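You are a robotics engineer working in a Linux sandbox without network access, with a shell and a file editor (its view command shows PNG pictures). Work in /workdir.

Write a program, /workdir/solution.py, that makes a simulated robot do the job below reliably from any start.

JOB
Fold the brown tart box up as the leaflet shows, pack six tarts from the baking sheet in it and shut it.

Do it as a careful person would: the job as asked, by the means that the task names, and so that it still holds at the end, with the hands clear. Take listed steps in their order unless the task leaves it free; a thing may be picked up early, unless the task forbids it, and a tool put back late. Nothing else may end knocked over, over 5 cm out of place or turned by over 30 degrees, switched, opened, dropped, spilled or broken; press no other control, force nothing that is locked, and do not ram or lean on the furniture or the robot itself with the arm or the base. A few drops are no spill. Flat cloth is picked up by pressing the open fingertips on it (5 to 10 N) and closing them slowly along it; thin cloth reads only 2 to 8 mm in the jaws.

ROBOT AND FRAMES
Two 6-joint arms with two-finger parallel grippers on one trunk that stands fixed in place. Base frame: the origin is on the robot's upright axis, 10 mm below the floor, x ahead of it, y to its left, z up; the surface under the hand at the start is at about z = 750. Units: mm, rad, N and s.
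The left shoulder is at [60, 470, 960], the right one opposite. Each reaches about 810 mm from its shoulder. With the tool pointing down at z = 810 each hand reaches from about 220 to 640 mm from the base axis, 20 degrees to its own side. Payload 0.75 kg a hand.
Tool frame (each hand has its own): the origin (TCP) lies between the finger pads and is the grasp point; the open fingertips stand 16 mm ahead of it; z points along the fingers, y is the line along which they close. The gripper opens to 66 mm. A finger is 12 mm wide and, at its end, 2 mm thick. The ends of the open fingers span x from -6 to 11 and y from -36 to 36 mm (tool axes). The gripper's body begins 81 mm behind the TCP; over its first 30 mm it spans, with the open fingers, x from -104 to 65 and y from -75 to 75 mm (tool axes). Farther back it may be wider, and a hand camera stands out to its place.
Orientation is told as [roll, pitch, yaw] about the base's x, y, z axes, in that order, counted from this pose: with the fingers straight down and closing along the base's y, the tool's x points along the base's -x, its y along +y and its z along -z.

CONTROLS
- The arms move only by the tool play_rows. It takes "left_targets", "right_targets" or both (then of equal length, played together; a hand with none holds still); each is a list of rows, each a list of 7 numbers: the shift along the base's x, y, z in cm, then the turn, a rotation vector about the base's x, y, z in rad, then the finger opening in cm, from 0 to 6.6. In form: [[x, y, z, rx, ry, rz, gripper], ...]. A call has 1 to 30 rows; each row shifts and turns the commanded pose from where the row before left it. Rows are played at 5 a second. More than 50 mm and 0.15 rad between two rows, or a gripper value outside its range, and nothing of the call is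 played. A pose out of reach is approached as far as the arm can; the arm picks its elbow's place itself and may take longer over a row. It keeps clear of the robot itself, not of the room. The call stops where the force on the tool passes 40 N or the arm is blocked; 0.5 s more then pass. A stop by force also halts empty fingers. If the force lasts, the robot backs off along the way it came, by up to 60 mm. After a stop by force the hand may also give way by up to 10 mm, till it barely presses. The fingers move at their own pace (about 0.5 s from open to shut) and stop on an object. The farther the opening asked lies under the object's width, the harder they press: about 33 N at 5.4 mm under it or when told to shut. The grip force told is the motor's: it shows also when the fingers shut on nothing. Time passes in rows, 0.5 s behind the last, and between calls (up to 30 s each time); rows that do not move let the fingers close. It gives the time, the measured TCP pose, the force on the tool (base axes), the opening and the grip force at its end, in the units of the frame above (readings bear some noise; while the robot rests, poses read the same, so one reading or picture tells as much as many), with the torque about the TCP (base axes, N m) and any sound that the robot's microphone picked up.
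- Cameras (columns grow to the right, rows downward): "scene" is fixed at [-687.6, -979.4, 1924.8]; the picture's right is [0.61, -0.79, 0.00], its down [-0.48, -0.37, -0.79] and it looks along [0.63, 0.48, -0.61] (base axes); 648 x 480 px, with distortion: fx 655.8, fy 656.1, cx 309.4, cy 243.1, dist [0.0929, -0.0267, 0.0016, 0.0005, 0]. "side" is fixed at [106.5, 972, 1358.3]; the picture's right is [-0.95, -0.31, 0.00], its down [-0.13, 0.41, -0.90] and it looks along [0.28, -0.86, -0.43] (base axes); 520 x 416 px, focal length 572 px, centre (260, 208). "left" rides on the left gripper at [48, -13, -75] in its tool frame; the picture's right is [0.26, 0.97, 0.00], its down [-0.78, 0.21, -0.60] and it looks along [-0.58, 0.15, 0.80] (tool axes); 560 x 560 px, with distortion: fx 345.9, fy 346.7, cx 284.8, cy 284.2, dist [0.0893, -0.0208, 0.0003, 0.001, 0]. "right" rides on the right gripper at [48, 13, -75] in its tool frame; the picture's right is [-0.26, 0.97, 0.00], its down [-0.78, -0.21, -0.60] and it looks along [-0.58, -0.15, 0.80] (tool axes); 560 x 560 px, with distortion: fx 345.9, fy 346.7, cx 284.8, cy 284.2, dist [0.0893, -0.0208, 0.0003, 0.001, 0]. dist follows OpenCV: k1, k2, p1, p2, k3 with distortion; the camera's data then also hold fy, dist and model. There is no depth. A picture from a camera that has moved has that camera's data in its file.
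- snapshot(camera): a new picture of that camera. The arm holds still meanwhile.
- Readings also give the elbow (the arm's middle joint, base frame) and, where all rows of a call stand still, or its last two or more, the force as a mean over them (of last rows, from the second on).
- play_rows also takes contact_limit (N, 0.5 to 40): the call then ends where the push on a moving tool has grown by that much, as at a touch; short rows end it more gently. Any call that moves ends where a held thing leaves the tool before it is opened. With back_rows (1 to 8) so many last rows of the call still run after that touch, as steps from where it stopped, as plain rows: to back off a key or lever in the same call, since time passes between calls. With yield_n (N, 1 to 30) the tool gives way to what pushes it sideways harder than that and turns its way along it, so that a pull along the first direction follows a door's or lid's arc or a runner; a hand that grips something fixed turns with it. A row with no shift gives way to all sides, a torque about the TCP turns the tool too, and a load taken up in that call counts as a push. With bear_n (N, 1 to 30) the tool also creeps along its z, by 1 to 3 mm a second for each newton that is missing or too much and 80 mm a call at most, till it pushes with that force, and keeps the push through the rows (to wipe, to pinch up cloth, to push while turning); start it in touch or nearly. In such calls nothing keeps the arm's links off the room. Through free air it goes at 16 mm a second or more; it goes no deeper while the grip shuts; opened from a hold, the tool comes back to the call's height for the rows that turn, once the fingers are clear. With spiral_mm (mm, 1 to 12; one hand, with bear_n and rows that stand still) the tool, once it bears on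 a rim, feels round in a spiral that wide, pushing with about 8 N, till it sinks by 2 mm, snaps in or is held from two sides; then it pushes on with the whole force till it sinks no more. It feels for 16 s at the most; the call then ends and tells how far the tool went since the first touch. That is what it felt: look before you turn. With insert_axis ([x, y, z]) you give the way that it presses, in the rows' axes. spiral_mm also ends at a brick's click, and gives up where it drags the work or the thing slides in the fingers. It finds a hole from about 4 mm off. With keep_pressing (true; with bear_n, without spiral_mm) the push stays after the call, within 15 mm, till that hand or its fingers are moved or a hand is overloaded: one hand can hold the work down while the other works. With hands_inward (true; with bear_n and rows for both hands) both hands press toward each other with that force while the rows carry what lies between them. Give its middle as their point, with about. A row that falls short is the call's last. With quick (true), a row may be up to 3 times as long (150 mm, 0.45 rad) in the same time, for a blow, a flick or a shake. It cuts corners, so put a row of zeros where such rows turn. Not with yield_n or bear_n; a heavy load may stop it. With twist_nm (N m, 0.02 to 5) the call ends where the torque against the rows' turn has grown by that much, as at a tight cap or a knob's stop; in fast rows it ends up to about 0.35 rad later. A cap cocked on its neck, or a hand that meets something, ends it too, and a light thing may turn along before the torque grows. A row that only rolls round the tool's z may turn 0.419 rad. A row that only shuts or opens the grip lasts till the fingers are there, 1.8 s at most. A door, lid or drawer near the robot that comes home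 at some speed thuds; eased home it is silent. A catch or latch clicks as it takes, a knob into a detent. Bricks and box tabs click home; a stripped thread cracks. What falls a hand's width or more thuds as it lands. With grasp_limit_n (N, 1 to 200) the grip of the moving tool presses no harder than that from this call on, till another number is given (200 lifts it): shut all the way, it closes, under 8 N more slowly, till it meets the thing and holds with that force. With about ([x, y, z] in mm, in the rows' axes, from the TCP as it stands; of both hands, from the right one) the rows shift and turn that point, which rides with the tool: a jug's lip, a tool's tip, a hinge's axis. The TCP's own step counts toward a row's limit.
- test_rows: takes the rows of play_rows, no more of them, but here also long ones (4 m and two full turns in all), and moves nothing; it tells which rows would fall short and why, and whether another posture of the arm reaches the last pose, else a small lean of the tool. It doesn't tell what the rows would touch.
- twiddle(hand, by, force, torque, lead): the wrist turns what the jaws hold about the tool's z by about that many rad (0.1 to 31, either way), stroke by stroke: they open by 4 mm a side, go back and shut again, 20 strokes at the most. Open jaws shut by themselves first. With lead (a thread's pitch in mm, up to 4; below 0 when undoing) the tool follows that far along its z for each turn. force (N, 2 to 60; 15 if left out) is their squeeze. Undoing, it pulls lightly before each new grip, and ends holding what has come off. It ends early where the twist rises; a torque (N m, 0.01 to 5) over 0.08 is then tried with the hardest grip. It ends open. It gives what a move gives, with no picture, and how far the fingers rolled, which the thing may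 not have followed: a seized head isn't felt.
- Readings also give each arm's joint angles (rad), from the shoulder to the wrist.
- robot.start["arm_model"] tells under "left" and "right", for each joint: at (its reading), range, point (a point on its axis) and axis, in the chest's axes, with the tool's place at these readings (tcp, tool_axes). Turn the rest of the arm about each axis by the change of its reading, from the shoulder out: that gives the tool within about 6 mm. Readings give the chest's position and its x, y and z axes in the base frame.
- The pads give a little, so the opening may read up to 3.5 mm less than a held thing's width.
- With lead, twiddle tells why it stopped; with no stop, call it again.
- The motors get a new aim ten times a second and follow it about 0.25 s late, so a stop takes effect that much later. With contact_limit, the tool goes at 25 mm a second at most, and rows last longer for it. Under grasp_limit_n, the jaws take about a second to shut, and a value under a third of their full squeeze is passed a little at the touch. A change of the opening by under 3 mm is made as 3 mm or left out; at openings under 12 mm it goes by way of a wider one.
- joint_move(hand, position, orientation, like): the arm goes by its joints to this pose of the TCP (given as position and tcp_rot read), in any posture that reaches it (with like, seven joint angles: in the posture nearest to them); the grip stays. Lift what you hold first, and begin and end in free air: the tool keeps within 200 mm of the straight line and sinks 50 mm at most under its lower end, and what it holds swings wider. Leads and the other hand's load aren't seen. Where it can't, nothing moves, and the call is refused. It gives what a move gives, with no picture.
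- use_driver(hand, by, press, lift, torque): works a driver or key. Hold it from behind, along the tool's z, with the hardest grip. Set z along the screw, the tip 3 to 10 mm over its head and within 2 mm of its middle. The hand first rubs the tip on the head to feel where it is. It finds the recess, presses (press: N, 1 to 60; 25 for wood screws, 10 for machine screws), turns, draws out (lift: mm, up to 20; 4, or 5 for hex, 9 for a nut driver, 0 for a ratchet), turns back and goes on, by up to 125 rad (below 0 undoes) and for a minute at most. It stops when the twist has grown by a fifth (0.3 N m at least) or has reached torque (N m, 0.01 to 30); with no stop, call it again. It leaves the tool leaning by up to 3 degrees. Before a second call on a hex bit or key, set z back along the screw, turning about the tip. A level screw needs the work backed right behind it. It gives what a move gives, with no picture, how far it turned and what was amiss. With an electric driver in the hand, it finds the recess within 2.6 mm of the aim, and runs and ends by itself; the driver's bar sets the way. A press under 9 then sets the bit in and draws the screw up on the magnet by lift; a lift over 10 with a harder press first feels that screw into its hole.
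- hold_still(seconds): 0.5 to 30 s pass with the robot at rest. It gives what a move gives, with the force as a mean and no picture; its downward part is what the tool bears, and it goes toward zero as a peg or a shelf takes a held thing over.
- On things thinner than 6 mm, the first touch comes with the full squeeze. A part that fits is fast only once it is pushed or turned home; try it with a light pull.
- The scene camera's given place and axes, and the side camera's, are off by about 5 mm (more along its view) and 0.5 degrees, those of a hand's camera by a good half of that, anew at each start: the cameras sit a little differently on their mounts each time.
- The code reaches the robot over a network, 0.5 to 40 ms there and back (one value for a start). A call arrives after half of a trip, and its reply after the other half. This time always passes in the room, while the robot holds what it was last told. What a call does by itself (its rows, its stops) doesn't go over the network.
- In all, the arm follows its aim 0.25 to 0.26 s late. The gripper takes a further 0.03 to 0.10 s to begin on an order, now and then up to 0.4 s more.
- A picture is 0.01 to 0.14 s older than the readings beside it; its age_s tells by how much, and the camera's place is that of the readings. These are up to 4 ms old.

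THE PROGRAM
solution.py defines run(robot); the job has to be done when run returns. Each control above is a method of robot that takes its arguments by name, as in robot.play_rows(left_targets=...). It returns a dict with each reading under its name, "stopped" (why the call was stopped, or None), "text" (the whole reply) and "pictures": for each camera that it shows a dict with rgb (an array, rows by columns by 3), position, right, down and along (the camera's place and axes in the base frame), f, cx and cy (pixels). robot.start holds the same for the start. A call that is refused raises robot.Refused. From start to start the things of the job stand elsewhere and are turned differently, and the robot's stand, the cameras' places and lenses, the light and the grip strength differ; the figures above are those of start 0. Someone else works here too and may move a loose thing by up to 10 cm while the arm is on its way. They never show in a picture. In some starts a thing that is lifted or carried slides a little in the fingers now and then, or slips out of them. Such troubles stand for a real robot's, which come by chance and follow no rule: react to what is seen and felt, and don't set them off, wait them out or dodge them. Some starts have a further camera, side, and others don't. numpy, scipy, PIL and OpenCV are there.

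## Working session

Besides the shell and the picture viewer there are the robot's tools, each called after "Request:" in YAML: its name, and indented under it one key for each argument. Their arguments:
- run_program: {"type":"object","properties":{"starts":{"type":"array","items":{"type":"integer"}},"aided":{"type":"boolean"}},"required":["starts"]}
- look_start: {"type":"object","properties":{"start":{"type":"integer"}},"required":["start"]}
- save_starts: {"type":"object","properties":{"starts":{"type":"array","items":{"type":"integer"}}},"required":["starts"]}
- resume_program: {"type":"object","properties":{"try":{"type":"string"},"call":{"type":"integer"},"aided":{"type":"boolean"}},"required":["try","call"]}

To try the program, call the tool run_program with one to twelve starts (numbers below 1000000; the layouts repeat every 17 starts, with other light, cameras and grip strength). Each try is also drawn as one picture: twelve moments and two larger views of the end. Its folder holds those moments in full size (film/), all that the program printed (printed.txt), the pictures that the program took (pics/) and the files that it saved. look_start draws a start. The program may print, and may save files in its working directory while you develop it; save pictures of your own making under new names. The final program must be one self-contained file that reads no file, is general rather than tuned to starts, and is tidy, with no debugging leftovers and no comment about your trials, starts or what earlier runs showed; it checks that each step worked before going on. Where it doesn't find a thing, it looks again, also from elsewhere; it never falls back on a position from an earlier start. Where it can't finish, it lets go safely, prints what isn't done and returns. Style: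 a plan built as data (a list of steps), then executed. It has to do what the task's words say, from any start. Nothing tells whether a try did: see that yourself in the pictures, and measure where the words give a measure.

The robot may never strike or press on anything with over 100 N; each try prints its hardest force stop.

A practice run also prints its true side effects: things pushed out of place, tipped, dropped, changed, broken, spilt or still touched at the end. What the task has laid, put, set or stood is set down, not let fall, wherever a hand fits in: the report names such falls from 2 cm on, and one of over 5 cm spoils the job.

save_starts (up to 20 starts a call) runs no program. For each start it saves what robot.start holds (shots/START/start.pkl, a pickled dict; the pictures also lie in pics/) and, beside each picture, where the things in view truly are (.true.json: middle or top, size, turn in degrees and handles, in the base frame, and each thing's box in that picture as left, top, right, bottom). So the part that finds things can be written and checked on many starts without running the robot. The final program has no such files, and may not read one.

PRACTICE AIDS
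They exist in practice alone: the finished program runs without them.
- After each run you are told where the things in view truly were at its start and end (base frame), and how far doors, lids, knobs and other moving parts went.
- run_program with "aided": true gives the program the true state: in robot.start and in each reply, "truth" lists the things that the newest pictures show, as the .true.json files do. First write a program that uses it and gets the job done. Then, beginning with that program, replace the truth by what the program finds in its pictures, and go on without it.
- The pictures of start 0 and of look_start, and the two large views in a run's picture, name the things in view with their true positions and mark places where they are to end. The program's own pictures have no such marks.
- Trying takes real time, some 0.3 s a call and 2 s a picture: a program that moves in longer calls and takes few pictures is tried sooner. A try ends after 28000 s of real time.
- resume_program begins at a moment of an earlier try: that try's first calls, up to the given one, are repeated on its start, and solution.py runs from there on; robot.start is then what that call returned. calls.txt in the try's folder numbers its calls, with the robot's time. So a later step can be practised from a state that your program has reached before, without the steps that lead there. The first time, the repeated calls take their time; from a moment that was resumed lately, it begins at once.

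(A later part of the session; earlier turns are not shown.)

```bash
cd /workdir && wc src/*.py && cat src/a_arm.py
```

```text
  301  1714 13749 src/a_arm.py
  126   771  6024 src/b_box.py
  261  1688 13481 src/c_see.py
   68   393  3625 src/d_room.py
  166   909  8472 src/e_bench.py
  363  2578 20124 src/f_folds.py
  170  1085  9797 src/g_work.py
  190  1180 10220 src/h_tarts.py
   38   279  2239 src/i_plan.py
   78   359  5368 src/z_dev.py
 1761 10956 93099 total
import contextlib
import copy
import itertools
import re
from dataclasses import dataclass, field, replace

import cv2
import numpy as np
from scipy.optimize import least_squares
from scipy.spatial.distance import cdist
from scipy.spatial.transform import Rotation

X, Y, Z = np.eye(3)
DOWN = np.diag([-1.0, 1.0, -1.0])
HANDS = ("left", "right")


class Failed(Exception):
    """A step could not be done."""


class Stopped(Exception):
    """The robot ended a move early."""


class Unreachable(Exception):
    """No posture of the arm gives the pose."""


def vec(*values):
    return np.array(values, float)


def cos(degrees):
    return np.cos(np.radians(degrees))


def sin(degrees):
    return np.sin(np.radians(degrees))


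def heading(degrees):
    return vec(cos(degrees), sin(degrees), 0)


def spin(rotation_vector):
    return cv2.Rodrigues(np.asarray(rotation_vector, float))[0]


def turn(axis, degrees):
    return spin(np.radians(degrees) * axis)


def rotation_vector(matrix):
    return Rotation.from_matrix(matrix).as_rotvec()


def unit(vectors):
    return vectors / np.linalg.norm(vectors, axis=-1, keepdims=True)


def camera_axes(picture):
    return Rotation.from_matrix(np.c_[picture["right"], picture["down"], picture["along"]]).as_matrix()


def tool(yaw, tilt=0.0, toward=0.0):
    """Tool axes: the hand camera looks toward `yaw`; the fingers lean by `tilt` to point toward `toward`."""
    return turn(heading(toward - 90), tilt) @ turn(Z, yaw) @ DOWN


@dataclass
class Pose:
    """The point between the fingertips, the tool axes, the opening, and a force to bear with at `lever` along y."""
    p: np.ndarray
    R: np.ndarray
    gap: float
    force: np.ndarray = field(default_factory=lambda: np.zeros(3))
    lever: float = 0.0

    def moved(self, way, **changes):
        return replace(self, p=self.p + way, **changes)

    def up(self, height, **changes):
        return self.moved(height * Z, force=np.zeros(3), **changes)

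    def back(self, distance):
        return self.moved(-distance * self.R[:, 2])


# ---------------------------------------------------------------- the arms

UPPER_ARM, FOREARM, WRIST_TO_TCP, TCP_TO_TIPS = vec(59.55, 0, 300), 300.0, 199.8, 16.0
JOINT_RANGE = np.array([[-3.05, 3.05], [-1.81, 1.22], [0.04, 3.1], [-3.05, 3.05], [-1.83, 2.19], [-3.05, 3.05]])
JOINT_STIFFNESS = vec(65, 330, 300, 15, 55, 15)
JOINT_FRICTION = vec(3.5, 12, 7, 15, 6, 15) / 1000
USUAL_POSTURE = vec(0, 0, 1, 0, 1, 0)
ROBOT_FRONT, ROBOT_DECK = 174.0, 850.0


class Arm:
    """Kinematics of one arm, with its calibration and a model of its sag and friction."""

    def __init__(self, name):
        self.name = name
        self.side = 1.0 if name == "right" else -1.0
        self.shoulder = vec(60, -470 * self.side, 960)
        self.errors = np.zeros(15)
        self.offsets, self.shift = self.errors[:6], self.errors[6:9]
        self.direction, self.travel, self.trim = np.zeros(6), np.zeros(6), 0.0
        self.lag = np.c_[np.zeros(6), vec(0, 0.003, 0.002, 0.04, 0.02, 0), -JOINT_FRICTION, np.zeros(6)]
        spreads = ((0, 0), (0.002, 0.001), (0.004, 0.002), (0.03, 0.01), (0.02, 0.005), (0, 0))
        self.lag_covariance = np.array([np.diag([0.006, sag, 0.004, load]) ** 2 for sag, load in spreads])

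    def links(self, q):
        """Points on the six joint axes, the axes, the TCP and the tool axes."""
        waist = spin(self.side * q[0] * Z)
        upper = waist @ spin(q[1] * Y)
        fore = upper @ spin(q[2] * Y)
        rolled = fore @ spin(self.side * q[3] * Z)
        R = rolled @ spin(q[4] * Y) @ spin(self.side * q[5] * Z)
        elbow = self.shoulder + upper @ UPPER_ARM
        wrist = elbow + FOREARM * fore[:, 2]
        points = np.array([self.shoulder, self.shoulder, elbow, wrist, wrist, wrist])
        axes = np.array([self.side * Z, waist[:, 1], waist[:, 1], self.side * fore[:, 2], rolled[:, 1],
                         self.side * R[:, 2]])
        return points, axes, wrist + WRIST_TO_TCP * R[:, 2], R

    def joints(self, tcp, R, near):
        wrist = tcp - WRIST_TO_TCP * R[:, 2] - self.shoulder
        upper, crank = np.linalg.norm(UPPER_ARM), np.arctan2(UPPER_ARM[0], UPPER_ARM[2])
        cosine = (wrist @ wrist - upper ** 2 - FOREARM ** 2) / (2 * upper * FOREARM)
        if abs(cosine) > 1:
            raise Unreachable
        bend, waist = np.arccos(cosine), np.arctan2(wrist[1], wrist[0])
        shoulder = (np.arctan2(np.hypot(wrist[0], wrist[1]), wrist[2]) - crank
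                    - np.arctan2(FOREARM * np.sin(bend), upper + FOREARM * cosine))
        M = (spin(waist * Z) @ spin((shoulder + bend + crank) * Y)).T @ R
        options = []
        for flip in (1, -1):
            q = vec(self.side * waist, shoulder, bend + crank,
                    self.side * np.arctan2(flip * M[1, 2], flip * M[0, 2]), flip * np.arccos(np.clip(M[2, 2], -1, 1)),
                    self.side * np.arctan2(flip * M[2, 1], -flip * M[2, 0]))
            if (q > JOINT_RANGE[:, 0]).all() and (q < JOINT_RANGE[:, 1]).all():
                options.append(q)
        if not options:
            raise Unreachable
        return min(options, key=lambda q: np.abs(q - near) @ [1, 1, 1, 2, 1, 1])

    def solve(self, pose, near):
        """The joint readings at which the fingertips truly stand at the pose."""
        return self.joints(pose.p - TCP_TO_TIPS * pose.R[:, 2] - self.shift, pose.R, near) - self.offsets

    def ease(self, q):
        """Roughly how many mm the hand may still move before it is out of reach or the wrist has to flip."""
        q = q + self.offsets
        stretch = np.linalg.norm(self.links(q)[0][3] - self.shoulder)
        return min(2 * (598 - stretch), stretch - 215, 200 * (abs(q[4]) - 0.2),
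                   200 * (q - JOINT_RANGE[:, 0]).min() - 10, 200 * (JOINT_RANGE[:, 1] - q).min() - 10)

    def tips(self, q=None):
        _, _, tcp, R = self.links((self.q if q is None else q) + self.offsets)
        return Pose(tcp + self.shift + TCP_TO_TIPS * R[:, 2], R, self.gap)

    def camera(self, q, errors=None):
        """The hand camera's true place and axes, given the errors of the joints, the shoulder and the mount."""
        errors = self.errors if errors is None else errors
        _, _, tcp, R = self.links(q + errors[:6])
        return tcp + errors[6:9] + R @ (self.mount[0] + errors[9:12]), R @ spin(errors[12:]) @ self.mount[1]

    def find_mount(self, picture):
        _, _, tcp, R = self.links(self.q)
        self.mount = (picture["position"] - tcp) @ R, R.T @ camera_axes(picture)

    def read(self, reply):
        q = np.array(reply[self.name + "_joint angles"])[[0, 1, 3, 4, 5, 6]]
        points, axes, tcp, _ = self.links(q)
        jacobian = np.cross(axes, tcp - points)[:3].T
        finer = np.linalg.lstsq(jacobian, reply[self.name + "_position"] - tcp, rcond=0.05)[0]
        self.q = q + np.r_[np.clip(finer, -0.001, 0.001), 0, 0, 0]
        self.gap = reply[self.name + "_finger_gap"]
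        self.grip = reply[self.name + "_gripper_force"]
        self.force = np.array(reply[self.name + "_ft_force"])

    def lag_terms(self, q, direction):
        points, axes, _, R = self.links(q)
        shoulder, elbow, wrist = points[1:4]
        centres = np.array([0.3 * shoulder + 0.7 * elbow, 0.65 * elbow + 0.35 * wrist, 0.17 * elbow + 0.83 * wrist,
                            wrist + R @ vec(0, 0, 47), wrist + R @ vec(10, 0, 105)])
        carried = np.triu(np.ones((6, 5)), -1) * vec(0.79, 0.32, 0.41, 0.115, 0.59)
        arms = carried @ centres - carried.sum(1)[:, None] * points
        weight = 9.81e-3 * (arms[:, 0] * axes[:, 1] - arms[:, 1] * axes[:, 0])
        return np.c_[np.ones(6), weight, direction, direction * (np.abs(weight) - [0, 6, 3, 0, 0, 0])]

    def command(self, q, pose):
        """The TCP pose to ask for, so that the soft joints come to q and bear with the pose's force."""
        step, self.planned = q - self.planned, q
        self.travel = np.where(step * self.direction >= 0, self.travel, 0) + np.abs(step)
        self.direction = np.clip(self.direction + step / 0.002, -1, 1)
        direction = self.direction.copy()
        if pose.force[2] < -3:
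            direction[1] = 0.6 + 0.4 * direction[1]
        points, axes, tcp, R = self.links(q)
        torque = np.cross(axes, tcp + R @ vec(0, pose.lever, TCP_TO_TIPS) - points) @ pose.force * (1 + self.trim) / 1000
        self.asked = q - (self.lag_terms(q, direction) * self.lag).sum(1) + torque / JOINT_STIFFNESS
        return self.links(self.asked)[2:]

    def regulate(self):
        """Trim a firm press by what the motors tell, so that it is neither too slight nor near the force stop."""
        press = -self.goal.force[2]
        change = min(max(press - self.force[2], 0), 29 - np.linalg.norm(self.force))
        self.trim = np.clip(self.trim + change / press, -0.5, 0.4) if press > 15 else 0.0

    def learn(self):
        """Refine sag and friction from where a move through free air has come to rest."""
        for j, terms in enumerate(self.lag_terms(self.q, self.direction)):
            miss = self.q[j] - self.asked[j] - self.lag[j] @ terms
            if self.travel[j] > 0.03 and abs(miss) < 0.08:
                spread = self.lag_covariance[j] @ terms
                gain = spread / (terms @ spread + 0.002 ** 2)
                self.lag[j] += gain * miss
                self.lag_covariance[j] -= np.outer(gain, spread)

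    def line(self, start, goal, q, speed):
        """Joint postures and poses, one for each row, along the straight way from start to goal."""
        swing = rotation_vector(goal.R @ start.R.T)
        rows = int(max(np.linalg.norm(goal.p - start.p), 100 * np.linalg.norm(swing), abs(goal.gap - start.gap) / 2,
                       np.linalg.norm(goal.force - start.force)) / speed) + 1
        path = []
        for t in np.arange(1, rows + 1) / rows:
            pose = Pose(start.p + t * (goal.p - start.p), spin(t * swing) @ start.R, start.gap + t * (goal.gap - start.gap),
                        start.force + t * (goal.force - start.force), start.lever + t * (goal.lever - start.lever))
            before, q = q, self.solve(pose, q)
            parts = int(np.abs(q - before).max() / 0.15) + 1
            path += [(before + (q - before) * (k + 1) / parts, pose) for k in range(parts)]
        return path


class Mover:
    """Plays paths on the robot and keeps track of what each arm was last told."""

    def __init__(self, robot):
        self.robot = robot
        self.arms = {name: Arm(name) for name in HANDS}
        self.take(robot.start)

    def take(self, reply):
        self.reply = reply
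        for arm in self.arms.values():
            arm.read(reply)

    def anchor(self, arm):
        """Make the commanded pose a known one, a little above where the hand is in free air."""
        tcp, R = arm.links(arm.q)[2:]
        arm.aim = (tcp + 15 * Z, R)
        self.take(self.robot.joint_move(hand=arm.name, position=arm.aim[0].tolist(),
                                        orientation=Rotation.from_matrix(R @ DOWN).as_euler("xyz").tolist(),
                                        like=np.insert(arm.q, 2, 0).tolist()))
        arm.planned, arm.goal, arm.anchored = arm.q, arm.tips(), True

    def play(self, arm, path, holding=False, **options):
        """Play the path; unless something is being carried, go on where the robot merely misses a thing in the jaws."""
        rows, places = [], []
        for place, (q, pose) in enumerate(path):
            aim = arm.command(q, pose)
            shift, swing = aim[0] - arm.aim[0], rotation_vector(aim[1] @ arm.aim[1].T)
            parts = int(max(np.linalg.norm(shift) / 48, np.linalg.norm(swing) / 0.145)) + 1
            rows += [np.r_[shift / 10 / parts, swing / parts, np.clip(pose.gap, 0, 66) / 10].tolist()] * parts
            places += [place] * parts
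            arm.aim, arm.goal = aim, pose
        for first in range(0, len(rows), 30):
            self.take(self.robot.play_rows(**{arm.name + "_targets": rows[first:first + 30]}, **options))
            reason = self.reply["stopped"] or ("the arm fell short" if "out of reach" in self.reply["text"] else "")
            if reason:
                for each in self.arms.values():
                    each.planned, each.goal, each.anchored, each.direction = each.q, each.tips(), False, np.zeros(6)
                    each.aim = each.command(each.q, each.goal)
                if holding or "left the tool" not in reason:
                    raise Stopped(reason)
                row = re.search(r"in row (\d+)", self.reply["text"])
                done = min(first + (int(row.group(1)) if row else 30), len(rows))
                rest = path[places[done - 1]:]
                return self.play(arm, arm.line(arm.goal, rest[0][1], arm.q, 5) + rest[1:], **options)
        arm.regulate()

    def glide(self, arm, *poses, speed=6, **options):
        """Go through the poses in straight lines, by `speed` mm a row."""
        path, start = [(arm.planned, None)], arm.goal
        for pose in poses:
            path += arm.line(start, pose, path[-1][0], speed)
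            start = pose
        self.play(arm, path[1:], **options)

    def swing(self, arm, route, pose):
        """Go through free air along the postures of the route, the last of which gives the pose."""
        postures = route[:1]
        for q in route[1:]:
            way = np.linalg.norm(arm.tips(q).p - arm.tips(postures[-1]).p)
            postures += list(np.linspace(postures[-1], q, int(max(np.abs(q - postures[-1]).max() / 0.13, way / 35)) + 2))[1:]
        postures.insert(-1, 0.3 * postures[-2] + 0.7 * postures[-1])
        self.play(arm, [(q, pose) for q in postures[1:]])
        arm.learn()
```

```bash
cd /workdir && cat src/b_box.py src/f_folds.py
```

```text
# ---------------------------------------------------------------- the box

CARD = 3.0


@dataclass
class Panel:
    """A face of the flat blank: the face it hangs on, a point of that crease, the way out from it, its outline."""
    parent: str
    crease: tuple
    outward: float
    outline: list

    @property
    def length(self):
        return max((np.array(self.outline) - self.crease) @ heading(self.outward)[:2])


def mirrored(points):
    return [(-x, y) for x, y in reversed(points)]


def blank():
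    """The faces in the box's frame: x toward the far side, y toward the front, origin under the floor's middle."""
    def both(half):
        return half + mirrored(half)

    panels = {
        "floor": Panel("", (0, 0), 0, both([(106.4, -81.6), (106.4, 81.6)])),
        "front wall": Panel("floor", (0, 81.6), 90, both([(108, 81.6), (108, 132.7)])),
        "wall top": Panel("front wall", (0, 132.7), 90, both([(104.2, 132.7), (103.8, 139.4)])),
        "inner wall": Panel("wall top", (0, 139.4), 90, both([(103.8, 139.4), (101.1, 186.8)])),
        "back wall": Panel("floor", (0, -81.6), -90, both([(106.5, -132.6), (106.5, -81.6)])),
        "lid": Panel("back wall", (0, -132.6), -90, both([(102.2, -285.6), (102.2, -132.6)])),
        "flap": Panel("lid", (0, -285.6), -90, both([(85.6, -328), (97.3, -285.6)])),
    }
    for name, sign in (("far", 1), ("near", -1)):
        def place(points):
            return points if sign > 0 else mirrored(points)

        ear = [(109.5, 78.2), (155.6, 78.2), (155.6, 116.5), (145.8, 136.1), (109.5, 136.1)]
        wing = [(102.2, -278.8), (145, -262), (145, -186), (136, -168.3), (125.2, -152.3), (112.9, -141.4), (102.2, -138.4)]
        side = [(106.4, -78.2), (157.6, -78.2), (157.6, 78.2), (106.4, 78.2)]
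        panels[name + " side"] = Panel("floor", (106.4 * sign, 20 - 20 * sign), 90 - 90 * sign, place(side))
        panels[name + " front ear"] = Panel(name + " side", (106.4 * sign, 78.2), 90, place(ear))
        panels[name + " back ear"] = Panel(name + " side", (106.4 * sign, -78.2), -90,
                                           place([(x, -y) for x, y in reversed(ear)]))
        panels[name + " wing"] = Panel("lid", (102.2 * sign, -224), 90 - 90 * sign, place(wing))
    return panels


PANELS = blank()
SIDES, WINGS = ("far side", "near side"), ("far wing", "near wing")
EARS = ("far front ear", "near front ear", "far back ear", "near back ear")
LOCKED_TRAY = dict.fromkeys((*SIDES, *EARS[:2], "front wall", "wall top", "inner wall"), 90.0)
BEARING_POINTS = np.array([(x * side, y, 0) for x, y in ((100, 75), (100, -75), (30, -210)) for side in (-1, 1)])


@dataclass
class Box:
    """Where the box is, and how far each crease is folded, in degrees."""
    origin: np.ndarray
    yaw: float
    angles: dict = field(default_factory=lambda: dict.fromkeys(PANELS, 0.0))

    def folded(self, folds):
        return replace(self, angles={**self.angles, **folds})

    def locked(self):
        """The folds that the inner wall's tabs keep fixed, if they are in their slots."""
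        rolled = self.angles["front wall"] > 78 and self.angles["wall top"] + self.angles["inner wall"] > 160
        return LOCKED_TRAY if rolled else {}

    def bent(self):
        """The creases that may stand at any angle; folding a side bends its ears a little."""
        return [name for name, panel in PANELS.items() if name not in self.locked()
                and (self.angles[name] > 5 or name in EARS and self.angles[panel.parent] > 60)]

    def place(self, pose):
        """The pose, given in the box's frame, in the base frame."""
        R = turn(Z, self.yaw)
        return replace(pose, p=self.origin + R @ pose.p, R=R @ pose.R, force=R @ pose.force)

    def local(self, point):
        return (point - self.origin) @ turn(Z, self.yaw)

    def frames(self):
        """For each face, the rotation and shift that take its flat coordinates to the base frame."""
        frames = {"floor": (turn(Z, self.yaw), self.origin)}
        for name, panel in PANELS.items():
            if panel.parent:
                R, t = frames[panel.parent]
                fold, pivot = turn(heading(panel.outward - 90), self.angles[name]), vec(*panel.crease, CARD / 2)
                frames[name] = (R @ fold, t + R @ (pivot - fold @ pivot))
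        return frames

    def hinges(self, frames):
        """A point on each crease, and its axis."""
        hinges = [(frames[panel.parent], panel) for panel in PANELS.values() if panel.parent]
        return (np.array([t + R @ vec(*panel.crease, CARD / 2) for (R, t), panel in hinges]),
                np.array([R @ heading(panel.outward - 90) for (R, _), panel in hinges]))

    def corners(self):
        return {name: t + np.array(PANELS[name].outline) @ R[:, :2].T for name, (R, t) in self.frames().items()}

    def cloud(self):
        """Points spread over the edges and the diagonals of all faces."""
        return np.concatenate([np.linspace(a, b, int(np.linalg.norm(b - a) / 35) + 1, endpoint=False)
                               for corners in self.corners().values() for a, b in itertools.combinations(corners, 2)]
                              + list(self.corners().values()))

    def card_behind(self, eye, points):
        """How far beyond each point the line of sight first meets card."""
        nearest = np.full(len(points), np.inf)
        for name, (R, t) in self.frames().items():
            start, way = (eye - t) @ R, (points - eye) @ R
            corners = np.array(PANELS[name].outline)
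            normals = (np.roll(corners, -1, 0) - corners) @ [[0, -1], [1, 0]]
            for level in (0, CARD):
                share = (level - start[2]) / way[:, 2]
                inside = (normals @ (start[:2] + share[:, None] * way[:, :2]).T
                          <= (normals * corners).sum(1)[:, None]).all(0)
                nearest = np.where(inside & (share > 0), np.minimum(nearest, share), nearest)
        return (nearest - 1) * np.linalg.norm(points - eye, axis=1)


# ---------------------------------------------------------------- how the hands fold card

TOE_IN, START_TILT, MOST_TILT, SLIDING = 5.5, -3.0, 45.0, 60.0
PRESS, SETTING_TIME = 20.0, 3.0
LEANING_OVER = ((-3.2, 0.55), (-2.9, 0.7), (-2.5, 0.9), (-1.6, 1), (0, 1))
FRONT, WALL, WALL_TOP, INNER_WALL, LID = 81.6, 51.1, 6.7, 47.4, 153.0


@dataclass
class Move:
    """A hand goes through poses in the box's frame by `speed` mm a row, or finds its own way if that is 0.
    It then waits for `dwell` s; with `glance`, the folds as they are by then, it checks the box's place.
    `when` tells from how far the hand is off its last pose whether the move is called for."""
    hand: str
    poses: list
    speed: float = 0
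    squeeze: float = 200
    dwell: float = 0
    glance: dict = None
    when: callable = None


def jaws(hand, pose, gap, squeeze=200, dwell=0):
    return Move(hand, [replace(pose, gap=gap)] * 2, 40, squeeze, dwell)


def by_finger(tip, R, gap, other, press=0.0):
    """The pose with one fingertip bearing at `tip`, and the other one off it in the direction `other`."""
    half = np.sign(R[:, 1] @ other) * gap / 2
    return Pose(tip + half * R[:, 1], R, gap, -press * Z, -half)


def rising(outward, angle):
    return cos(angle) * heading(outward) + sin(angle) * Z


def chain(x, outward, *links):
    """The end of a chain of (fold, length) links that begins at the floor's front or back crease."""
    folds, lengths = zip(*links)
    return vec(x, FRONT * sin(outward), CARD / 2) + lengths @ np.array([rising(outward, a) for a in np.cumsum(folds)])


class Stroke:
    """One finger bears on the card inside a crease; the other takes the face's edge up and over as the hand leans in.
    With `knee` (its length, its fold now, the most that the face bends against it) a short face lies between them."""

    def __init__(self, crease, outward, length, start, inside, knee=(0, 0, 0)):
        self.crease, self.outward, self.length, self.start, self.knee = vec(*crease, 0), outward, length, start, knee
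        self.inside, self.most_inside = 0, inside
        out, self.height = np.maximum(self.edge(start, 0), (-length, 0))
        self.under = min(0.148 * self.height + 3.5, 0.5 * self.height)
        self.outside = max(out + 5 - self.under, 9)
        self.inside = min(inside, 65.5 - self.outside)

    def foot(self, angle, tilt):
        """The face's inner edge from the bearing fingertip: outward, and up."""
        length, fold, bend = self.knee
        fold = max(fold, angle - bend)
        return self.inside + length * cos(fold), length * sin(fold) - CARD / 2 - 2 * sin(max(tilt, 0))

    def edge(self, angle, tilt):
        """The face's outer edge from the bearing fingertip: across the jaws, and up along the fingers."""
        out, high = self.foot(angle, tilt)
        out += self.length * cos(angle) + CARD / 2 * sin(angle)
        high += self.length * sin(angle) - CARD / 2 * cos(angle)
        return out * cos(tilt) + high * sin(tilt), high * cos(tilt) - out * sin(tilt)

    def gap(self, angle, tilt):
        if angle < 90 + tilt - TOE_IN:
            across, along = self.edge(angle, tilt)
            return across - along * sin(TOE_IN)
        out, high = self.foot(angle, tilt)
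        return (CARD / 2 + out * sin(angle) - high * cos(angle)) / sin(angle - tilt)

    def pose(self, tilt, gap, press=0.0, squeeze=0.0, leaning=1.0):
        out = heading(self.outward)
        tip = self.crease - self.inside * out + (CARD - 0.3 + 2 * sin(max(tilt, 0))) * Z
        pose = by_finger(tip, tool((self.outward + 90) % 180, tilt, self.outward), gap, out)
        return replace(pose, gap=gap - squeeze, force=-press * (Z + 0.15 * (leaning > 0) * out), lever=leaning * pose.lever)

    def following(self, pairs, press=PRESS):
        return [self.pose(tilt, self.gap(angle, tilt), press) for angle, tilt in pairs]

    def lifting(self):
        """Pairs of fold angle and tilt at which the edge stays put on the pad."""
        held, pairs = self.edge(self.start, START_TILT)[1], [(self.start, START_TILT)]
        while pairs[-1][0] - pairs[-1][1] < SLIDING:
            angle = pairs[-1][0] + 6
            tilt = min(np.arange(START_TILT, 60, 0.25), key=lambda t: abs(self.edge(angle, t)[1] - held))
            if tilt > MOST_TILT:
                break
            pairs.append((angle, tilt))
        return pairs

    def closing(self, first, leaning, goal):
        """The pairs that follow once the edge can slide on the pad; at last the fingertip pushes the face."""
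        pairs, radius = [], self.length - 19
        if first - leaning < SLIDING or first >= goal:
            return pairs
        for angle in np.linspace(first, goal, int((goal - first) / 6) + 2)[1:]:
            upright = max(angle, 90)
            tilt = np.degrees(np.arctan2(radius * sin(upright) - CARD / 2 * (1 + cos(upright)) + 2,
                                         self.inside + radius * cos(upright)))
            tilt = leaning + min(1, (angle - first) / min(30, goal - first)) * (min(tilt, MOST_TILT) - leaning)
            across, along = self.edge(angle, tilt)
            if across + along * sin(TOE_IN) < 2:
                break
            pairs.append((angle, tilt))
        return pairs

    def descent(self, overhang=0.0):
        gap = self.inside + self.outside
        down = self.pose(START_TILT, gap, leaning=0)
        wide = down.moved((self.under + overhang - (66 - gap) / 2 * (self.start > 45)) * heading(self.outward),
                          gap=66 if self.start > 45 else gap)
        return [Move("right", [wide.up(max(75, self.height + 45))], glance={}),
                Move("right", [wide.up(max(7, self.height / 2))], 10),
                Move("right", [down.up(2), down, replace(down, force=-6 * Z)], 3)]

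    def pinched(self, pairs, slack):
        """The poses of a lift in which the jaws may close by `slack`, though not till a finger slides onto the crease."""
        def pose(angle, tilt, share=1.0):
            room = (self.inside - 2.4) * cos(tilt) if self.inside > 4 else slack
            return self.pose(tilt, self.gap(angle, tilt), PRESS - max(tilt, 0) / 12,
                             min(room, slack * np.clip((SLIDING - angle + tilt) / 25, 0, 1)), share)

        return [pose(self.start, *step) for step in LEANING_OVER] + [pose(*pair) for pair in pairs[1:]]

    def pinching(self, pairs):
        """A face that lies low is pinched edgewise, lightly, so that it comes up with the leaning hand."""
        slack, squeeze = (9, 9) if self.start < 12 else (6, 7)
        self.inside, self.crease = self.inside - 2, self.crease - heading(self.outward)
        gap = self.gap(self.start, START_TILT)
        return [Move("right", [self.pose(START_TILT, gap, 6, leaning=0)] * 2 + [self.pose(START_TILT, gap, PRESS, leaning=0.3)], 4, 9),
                Move("right", self.pinched(pairs, slack), 15, squeeze)]

    def picking(self):
        """A flat face is first nudged along the table by the outer finger, which so comes to lie against its edge."""
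        self.inside = min(self.most_inside, 65.5 - self.length)
        gap, out = self.inside + self.length, heading(self.outward)
        edge = by_finger(self.crease + self.length * out + 0.5 * Z, tool((self.outward + 90) % 180, -5, self.outward), gap, -out)
        before, after = edge.moved(5 * out), edge.moved(-6 * out)
        self.crease = self.crease - 5.5 * out
        pairs = self.lifting()
        first, *lifting = self.pinched(pairs, 12)
        return [Move("right", [before.up(75)], glance={}), Move("right", [before.up(6)], 10), Move("right", [before, after], 2),
                *[Move("right", [after.up(height)], 1, when=lambda miss: miss @ out > 4.5) for height in (1.5, 3)],
                Move("right", [replace(first, gap=gap)], 4, 11), jaws("right", first, first.gap, 11),
                Move("right", lifting, 15, 11), *self.release(pairs)]

    def pushing(self, pairs):
        return [Move("right", [self.pose(START_TILT, self.inside + self.outside, PRESS)], 4), *self.stages(pairs)]

    def stages(self, pairs):
        """Push the face over in short moves; near the end, only for as long as it gives."""
        return [Move("right", self.following(pairs[first:first + 2]), 6,
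                     when=(lambda miss: miss[2] < 4) if pairs[first][0] > 150 else None) for first in range(0, len(pairs), 2)]

    def release(self, pairs):
        """Hold the fold till it has set, then let it spring back without dragging on it."""
        last, tilt = pairs[-1]
        back = [self.pose(tilt, min(66, self.gap(last, tilt) + wider), 7) for wider in (0, 12)]
        if last > 145:
            back = self.following([pair for pair in pairs[::-1] if 110 < pair[0] < last - 12][::2], 8)
        tilt = max(tilt, 30)
        return [Move("right", [], 1, dwell=SETTING_TIME), Move("right", back, 4),
                Move("right", [self.pose(tilt / 2, 66, 4), self.pose(0.4 * tilt, 66).up(10), self.pose(0, 66).up(75)], 11)]

    def moves(self, goal, overhang=0.0):
        if self.start < 7 and overhang < 2:
            return self.picking()
        moves = self.descent(overhang)
        pairs = self.lifting()
        rest = self.closing(*pairs[-1], goal)
        moves += self.pinching(pairs) + self.stages(rest) if self.start < 45 else self.pushing(pairs[1:] + rest)
        return moves + self.release(pairs + rest)


def fold_face(angles, name, goal, inside):
    panel = PANELS[name]
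    return Stroke(panel.crease, panel.outward, panel.length, max(angles[name], 0), inside).moves(goal)


def break_crease(angles, name, goal, inside):
    """Of the two creases that bound the wall top, the one next to the bearing finger gives."""
    edge = chain(0, 90, (0, WALL), (angles["wall top"], WALL_TOP), (angles["inner wall"], INNER_WALL))
    start = np.degrees(np.arctan2(edge[2] - CARD / 2, edge[1] - PANELS[name].crease[1]))
    return Stroke(PANELS[name].crease, 90, FRONT + WALL + WALL_TOP + INNER_WALL - PANELS[name].crease[1],
                  max(start, 0), inside).moves(goal)


def curl(angles, bend, upright, goal, inside):
    """Draw the inner wall over the front wall, so that both creases of the wall top give."""
    stroke = Stroke(PANELS["wall top"].crease, 90, INNER_WALL, angles["wall top"] + angles["inner wall"], inside,
                    (WALL_TOP, angles["wall top"], bend))
    pairs = stroke.lifting()
    first, leaning = pairs[-1]
    upright = max(first + 1, upright)
    pairs += [(angle, np.interp(angle, (first, upright, goal), (leaning, max(leaning, min(upright - 84.5, 24)), 47)))
              for angle in np.linspace(first, goal, int((goal - first) / 6) + 2)[1:]]
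    return stroke.descent() + stroke.pushing(pairs) + stroke.release(pairs)


def front_stroke(angles, x=0):
    return Stroke((x, FRONT), 90, WALL + CARD / 2 + WALL_TOP * cos(angles["wall top"]), max(angles["front wall"], 0), 26)


def raise_front(angles):
    overhang = INNER_WALL * cos(angles["front wall"] + angles["wall top"] + angles["inner wall"])
    return front_stroke(angles).moves(80, max(0, overhang))


def fold_ear(angles, name):
    """One finger bears on the floor like the leg of a compass; the other sweeps the ear round."""
    hinge = vec(*PANELS[name].crease, 0)
    side, end = np.sign(hinge[:2])

    def pose(sweep, gap, press=PRESS + 1):
        toward = end * (90 + side * sweep)
        return by_finger(hinge + vec(-20 * side, -39 * end, CARD), tool(side * end * sweep, 6, toward), gap, heading(toward), press)

    path = np.array([(-65, 66), (-45, 66), (-18, 66), (0, 58), (14, 44), (30, 30), (46, 18), (62, 6)])
    down, free = pose(*path[0], 0), pose(0, 58, 5)
    return [Move("right", [down.up(110)], glance={}), Move("right", [down.up(6)], 10), Move("right", [down, pose(*path[0])], 3),
            *[Move("right", [pose(*step) for step in np.linspace(a, b, 4)[1:]], 9) for a, b in zip(path, path[1:])],
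            Move("right", [], 1, dwell=SETTING_TIME),
            Move("right", [pose(46, 20), pose(30, 33), pose(14, 47), free, free.up(6), free.up(90)], 14)]


def side_grip(name):
    return Pose(vec(*PANELS[name].crease, CARD / 2) + 22 * rising(PANELS[name].outward, 91), tool(90, 1, PANELS[name].outward), 45)


def straighten(angles, name, shift=None):
    """Hold a side upright by its faces, and with `shift` carry the box along the table by it."""
    here = side_grip(name)
    there = shift.place(here) if shift else here
    return [Move("right", [here.up(60)], glance={}), Move("right", [here.up(35), here], 8), jaws("right", here, 0, 20),
            Move("right", [replace(there, gap=0)], 10, 20, dwell=1), jaws("right", there, 45), Move("right", [there.up(60)], 15)]


def drag(x, y, shift):
    """Slide the flat blank with the open fingertips."""
    here = Pose(vec(x, y, CARD), tool(20), 66, -12 * Z)
    there = here.moved(shift.origin + 10 * unit(shift.origin))
    return [Move("right", [here.up(70)], glance={}), Move("right", [here.up(3)], 12), Move("right", [here.up(0), here], 4),
            Move("right", [there], 8), Move("right", [there.up(0), there.up(70)], 12)]


def capping(x, y, z, gap, tilt=45, press=0):
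    return by_finger(vec(x, y, z), tool(0, tilt, -90), gap, Y, press)


def straddling(folds, depth, tilt=0, gap=None):
    """One fingertip on the inner wall, `depth` mm from its crease; the other finger outside the front wall."""
    tip = chain(62, 90, *zip((*folds, -90), (WALL, WALL_TOP, depth, CARD / 2)))
    width = FRONT + CARD / 2 - tip[1]
    gap = gap or width + max(0, sin(tilt - TOE_IN)) * (50 - tip[2] - sin(tilt) * width / 2)
    return by_finger(tip, tool(0, tilt, 90) @ turn(Y, 10), gap, Y)


def roll_over(angles):
    """The right hand stands the front wall up, the left keeps it there, the right curls the inner wall into its slots."""
    stroke = front_stroke(angles, 12)
    standing = stroke.moves(88)[:-3]
    last = [pose for move in standing for pose in move.poses][-1]
    opened = by_finger(last.p + last.lever * last.R[:, 1], last.R, 66, Y, 5)
    cap, above = capping(-78, 56, 48, 48), straddling((84, 85, 28), 26, gap=50)
    curling = [straddling(*step) for step in (((88, 90, 45), 30, 4), ((90, 92, 55), 37, 10), ((90, 95, 63), 42, 12),
                                              ((90, 88, 76), 42, 12), ((90, 80, 91), 42, 11), ((90, 70, 110), 42, 9))]
    return [Move("left", [capping(-98, 200, 190, 60)]), *standing,
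            Move("left", [capping(-78, 56, 115, 60), capping(-78, 56, 75, 60)], 12), Move("left", [cap.up(10), cap], 4),
            Move("right", [replace(last, force=-5 * Z)], 6),
            Move("right", [opened, opened.up(3), opened.up(3).back(70), opened.up(70).back(90)], 10),
            Move("right", [above.up(70)], 25, glance={"front wall": 85, "wall top": 76, "inner wall": 30}),
            Move("right", [above.up(5), straddling((84, 88, 38), 26, gap=32)], 6),
            Move("left", [cap.moved(way, gap=66) for way in (vec(0, 0, 15), vec(-25, 60, 40), vec(-50, 160, 90))], 12),
            *[Move("right", [pose], 4) for pose in curling],
            *[jaws("right", curling[-1], 0, dwell=2), Move("right", [replace(curling[-1], gap=17)], 6)] * 2,
            Move("right", [*curling[-2::-1], above.up(5)], 6), Move("right", [above.up(15, gap=66), above.up(90, gap=66)], 12)]


def held_by_front(moves):
    grip = Pose(vec(-50, FRONT - CARD, 18), tool(0), 40)
    return [Move("left", [grip.up(90)], glance={}), Move("left", [grip], 10), jaws("left", grip, 0), *moves,
            jaws("left", grip, 40), Move("left", [grip.up(70)], 15)]


def iron_ear(angles, name):
    """Push a back ear nearly flat against its side, so that it stays clear of the back wall."""
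    side = np.sign(PANELS[name].crease[0])

    def behind(fold, room=0):
        normal = vec(side * cos(fold), -sin(fold), 0)
        return Pose(vec(*PANELS[name].crease, 34) + 4.5 * Y + 28 * vec(-side * sin(fold), -cos(fold), 0)
                    + (CARD / 2 + room + np.abs(normal) @ [11, 9, 0]) * normal, tool(0, 16, 90), 0)

    start = behind(min(angles[name], 80), 8)
    return held_by_front([
        Move("right", [start.up(80)]),
        Move("right", [start.up(30), start, *map(behind, range(80, 171, 10))], 8, dwell=SETTING_TIME),
        Move("right", [*map(behind, range(160, 89, -20)), behind(85, 4), behind(85, 4).up(90)], 14)])


def on_lid(x, back, lid, along, depth=-CARD / 2):
    return chain(x, -90, (back, WALL), (lid, along), (90, depth))


def raise_back(angles):
    """Take the far wing by its faces and turn the back wall up with it."""
    def wing(fold, gap=0):
        return Pose(on_lid(PANELS["far wing"].crease[0], fold, 0, 70, 22), tool(90, fold - 40, -90), gap)

    start = max(angles["back wall"], 0)
    first, last = wing(start, 40), wing(36, 36)
    return held_by_front([
        Move("right", [first.back(60).up(40)], glance={}), Move("right", [first.back(60), first], 10), jaws("right", first, 0, 12),
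        Move("right", [wing(fold) for fold in np.linspace(start, 70, 8)], 8, 12, SETTING_TIME),
        Move("right", [wing(60), wing(50), wing(36)], 8, 12), jaws("right", last, 36),
        Move("right", [last.back(70), last.back(70).up(50)], 12)])


def shut_lid(angles):
    """The right hand pushes the lid over; the left tucks the flap in and presses the lid home."""
    def pusher(back, lid, along=125):
        steep = max(back + lid, 81)
        return Pose(on_lid(55, back, lid, LID) - (LID - along) * rising(-90, steep)
                    + (2.5 if steep < 150 else 1.5) * rising(-90, steep - 90), tool(0, 30, 90), 0)

    def tucker(ajar, flap, along=28, room=0):
        top = on_lid(-50, 90, 90 - ajar, 126)
        span = chain(-50, -90, (90, WALL), (90 - ajar, LID), (flap, along), (-90, CARD / 2 + room)) - top
        return capping(*top, np.linalg.norm(span), np.degrees(np.arctan2(-span[2], span[1])))

    def presser(ajar, gap, tilt, press=0):
        return capping(*on_lid(-50, 90, 90 - ajar, 126), gap, tilt, press)

    back, lid, flap = angles["back wall"], angles["lid"], min(angles["flap"], 70)
    if lid < 20:
        way = ((22, 0), (35, 0), (45, 0), (55, 0), (65, 3), (78, 5), (88, 8), (89, 20), (89, 32), (89, 42), (90, 52), (90, 59))
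    else:
        way = ((back - 6, lid - 5, 14), (60, 48, 14), (75, 48, 14), (91, 50, 14), (91, 56, 30), (91, 59, 70), (90, 60, 115))
    pushing = [pusher(*step) for step in way]
    stop, backing = Pose(vec(-45, 76, 56), tool(0, 45, -90), 0), Pose(vec(-50, -85, 14), tool(0, 35, 90), 0)
    behind, over, home = pushing[0].moved(-25 * Y), tucker(21, flap, room=6), presser(0, 60, 2)
    return [Move("left", [stop.up(60, gap=66)], glance={}), Move("left", [stop.up(25), stop.up(3), replace(stop, force=-12 * Z)], 6),
            Move("right", [behind.up(130)]), Move("right", [behind, pushing[0]], 10),
            *[Move("right", pushing[k:k + 4], 8) for k in range(1, len(pushing), 4)],
            Move("left", [stop.moved(vec(0, 8, 6)), stop.moved(vec(0, 90, 40), gap=66)], 12),
            Move("right", [pusher(90, 69, 110)], 6), Move("left", [], 1, glance={"back wall": 90, "lid": 69}),
            Move("left", [over.moved(vec(0, 80, 40)), over.up(25), over], 10), Move("left", [tucker(20, flap + 5)], 6),
            Move("right", [pusher(90, 69, 110).up(20)], 6),
            Move("right", [replace(backing, p=vec(40, -100, 100)), backing.moved(-12 * Y), backing], 10),
            Move("left", [tucker(21, 75), tucker(22, 90), tucker(22, 103), tucker(20, 120)], 4),
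            Move("left", [tucker(11, 120, 24)], 4),
            *[Move("left", [tucker(22, more - 12), tucker(22, more), tucker(20, more), tucker(11, more, 24)], 4,
                   when=lambda miss: miss[2] > 6) for more in (132, 144, 156)],
            Move("left", [presser(10, 34, 25), presser(10, 38, 8), presser(8, 50, 2)], 4),
            Move("left", [presser(4, 60, 2), home, presser(-1, 60, 2, 3)], 4, dwell=SETTING_TIME),
            Move("right", [backing.moved(-15 * Y), backing.moved(vec(0, -60, 120), gap=66)], 12),
            Move("left", [home.up(8), home.moved(vec(0, 60, 100))], 8)]
```

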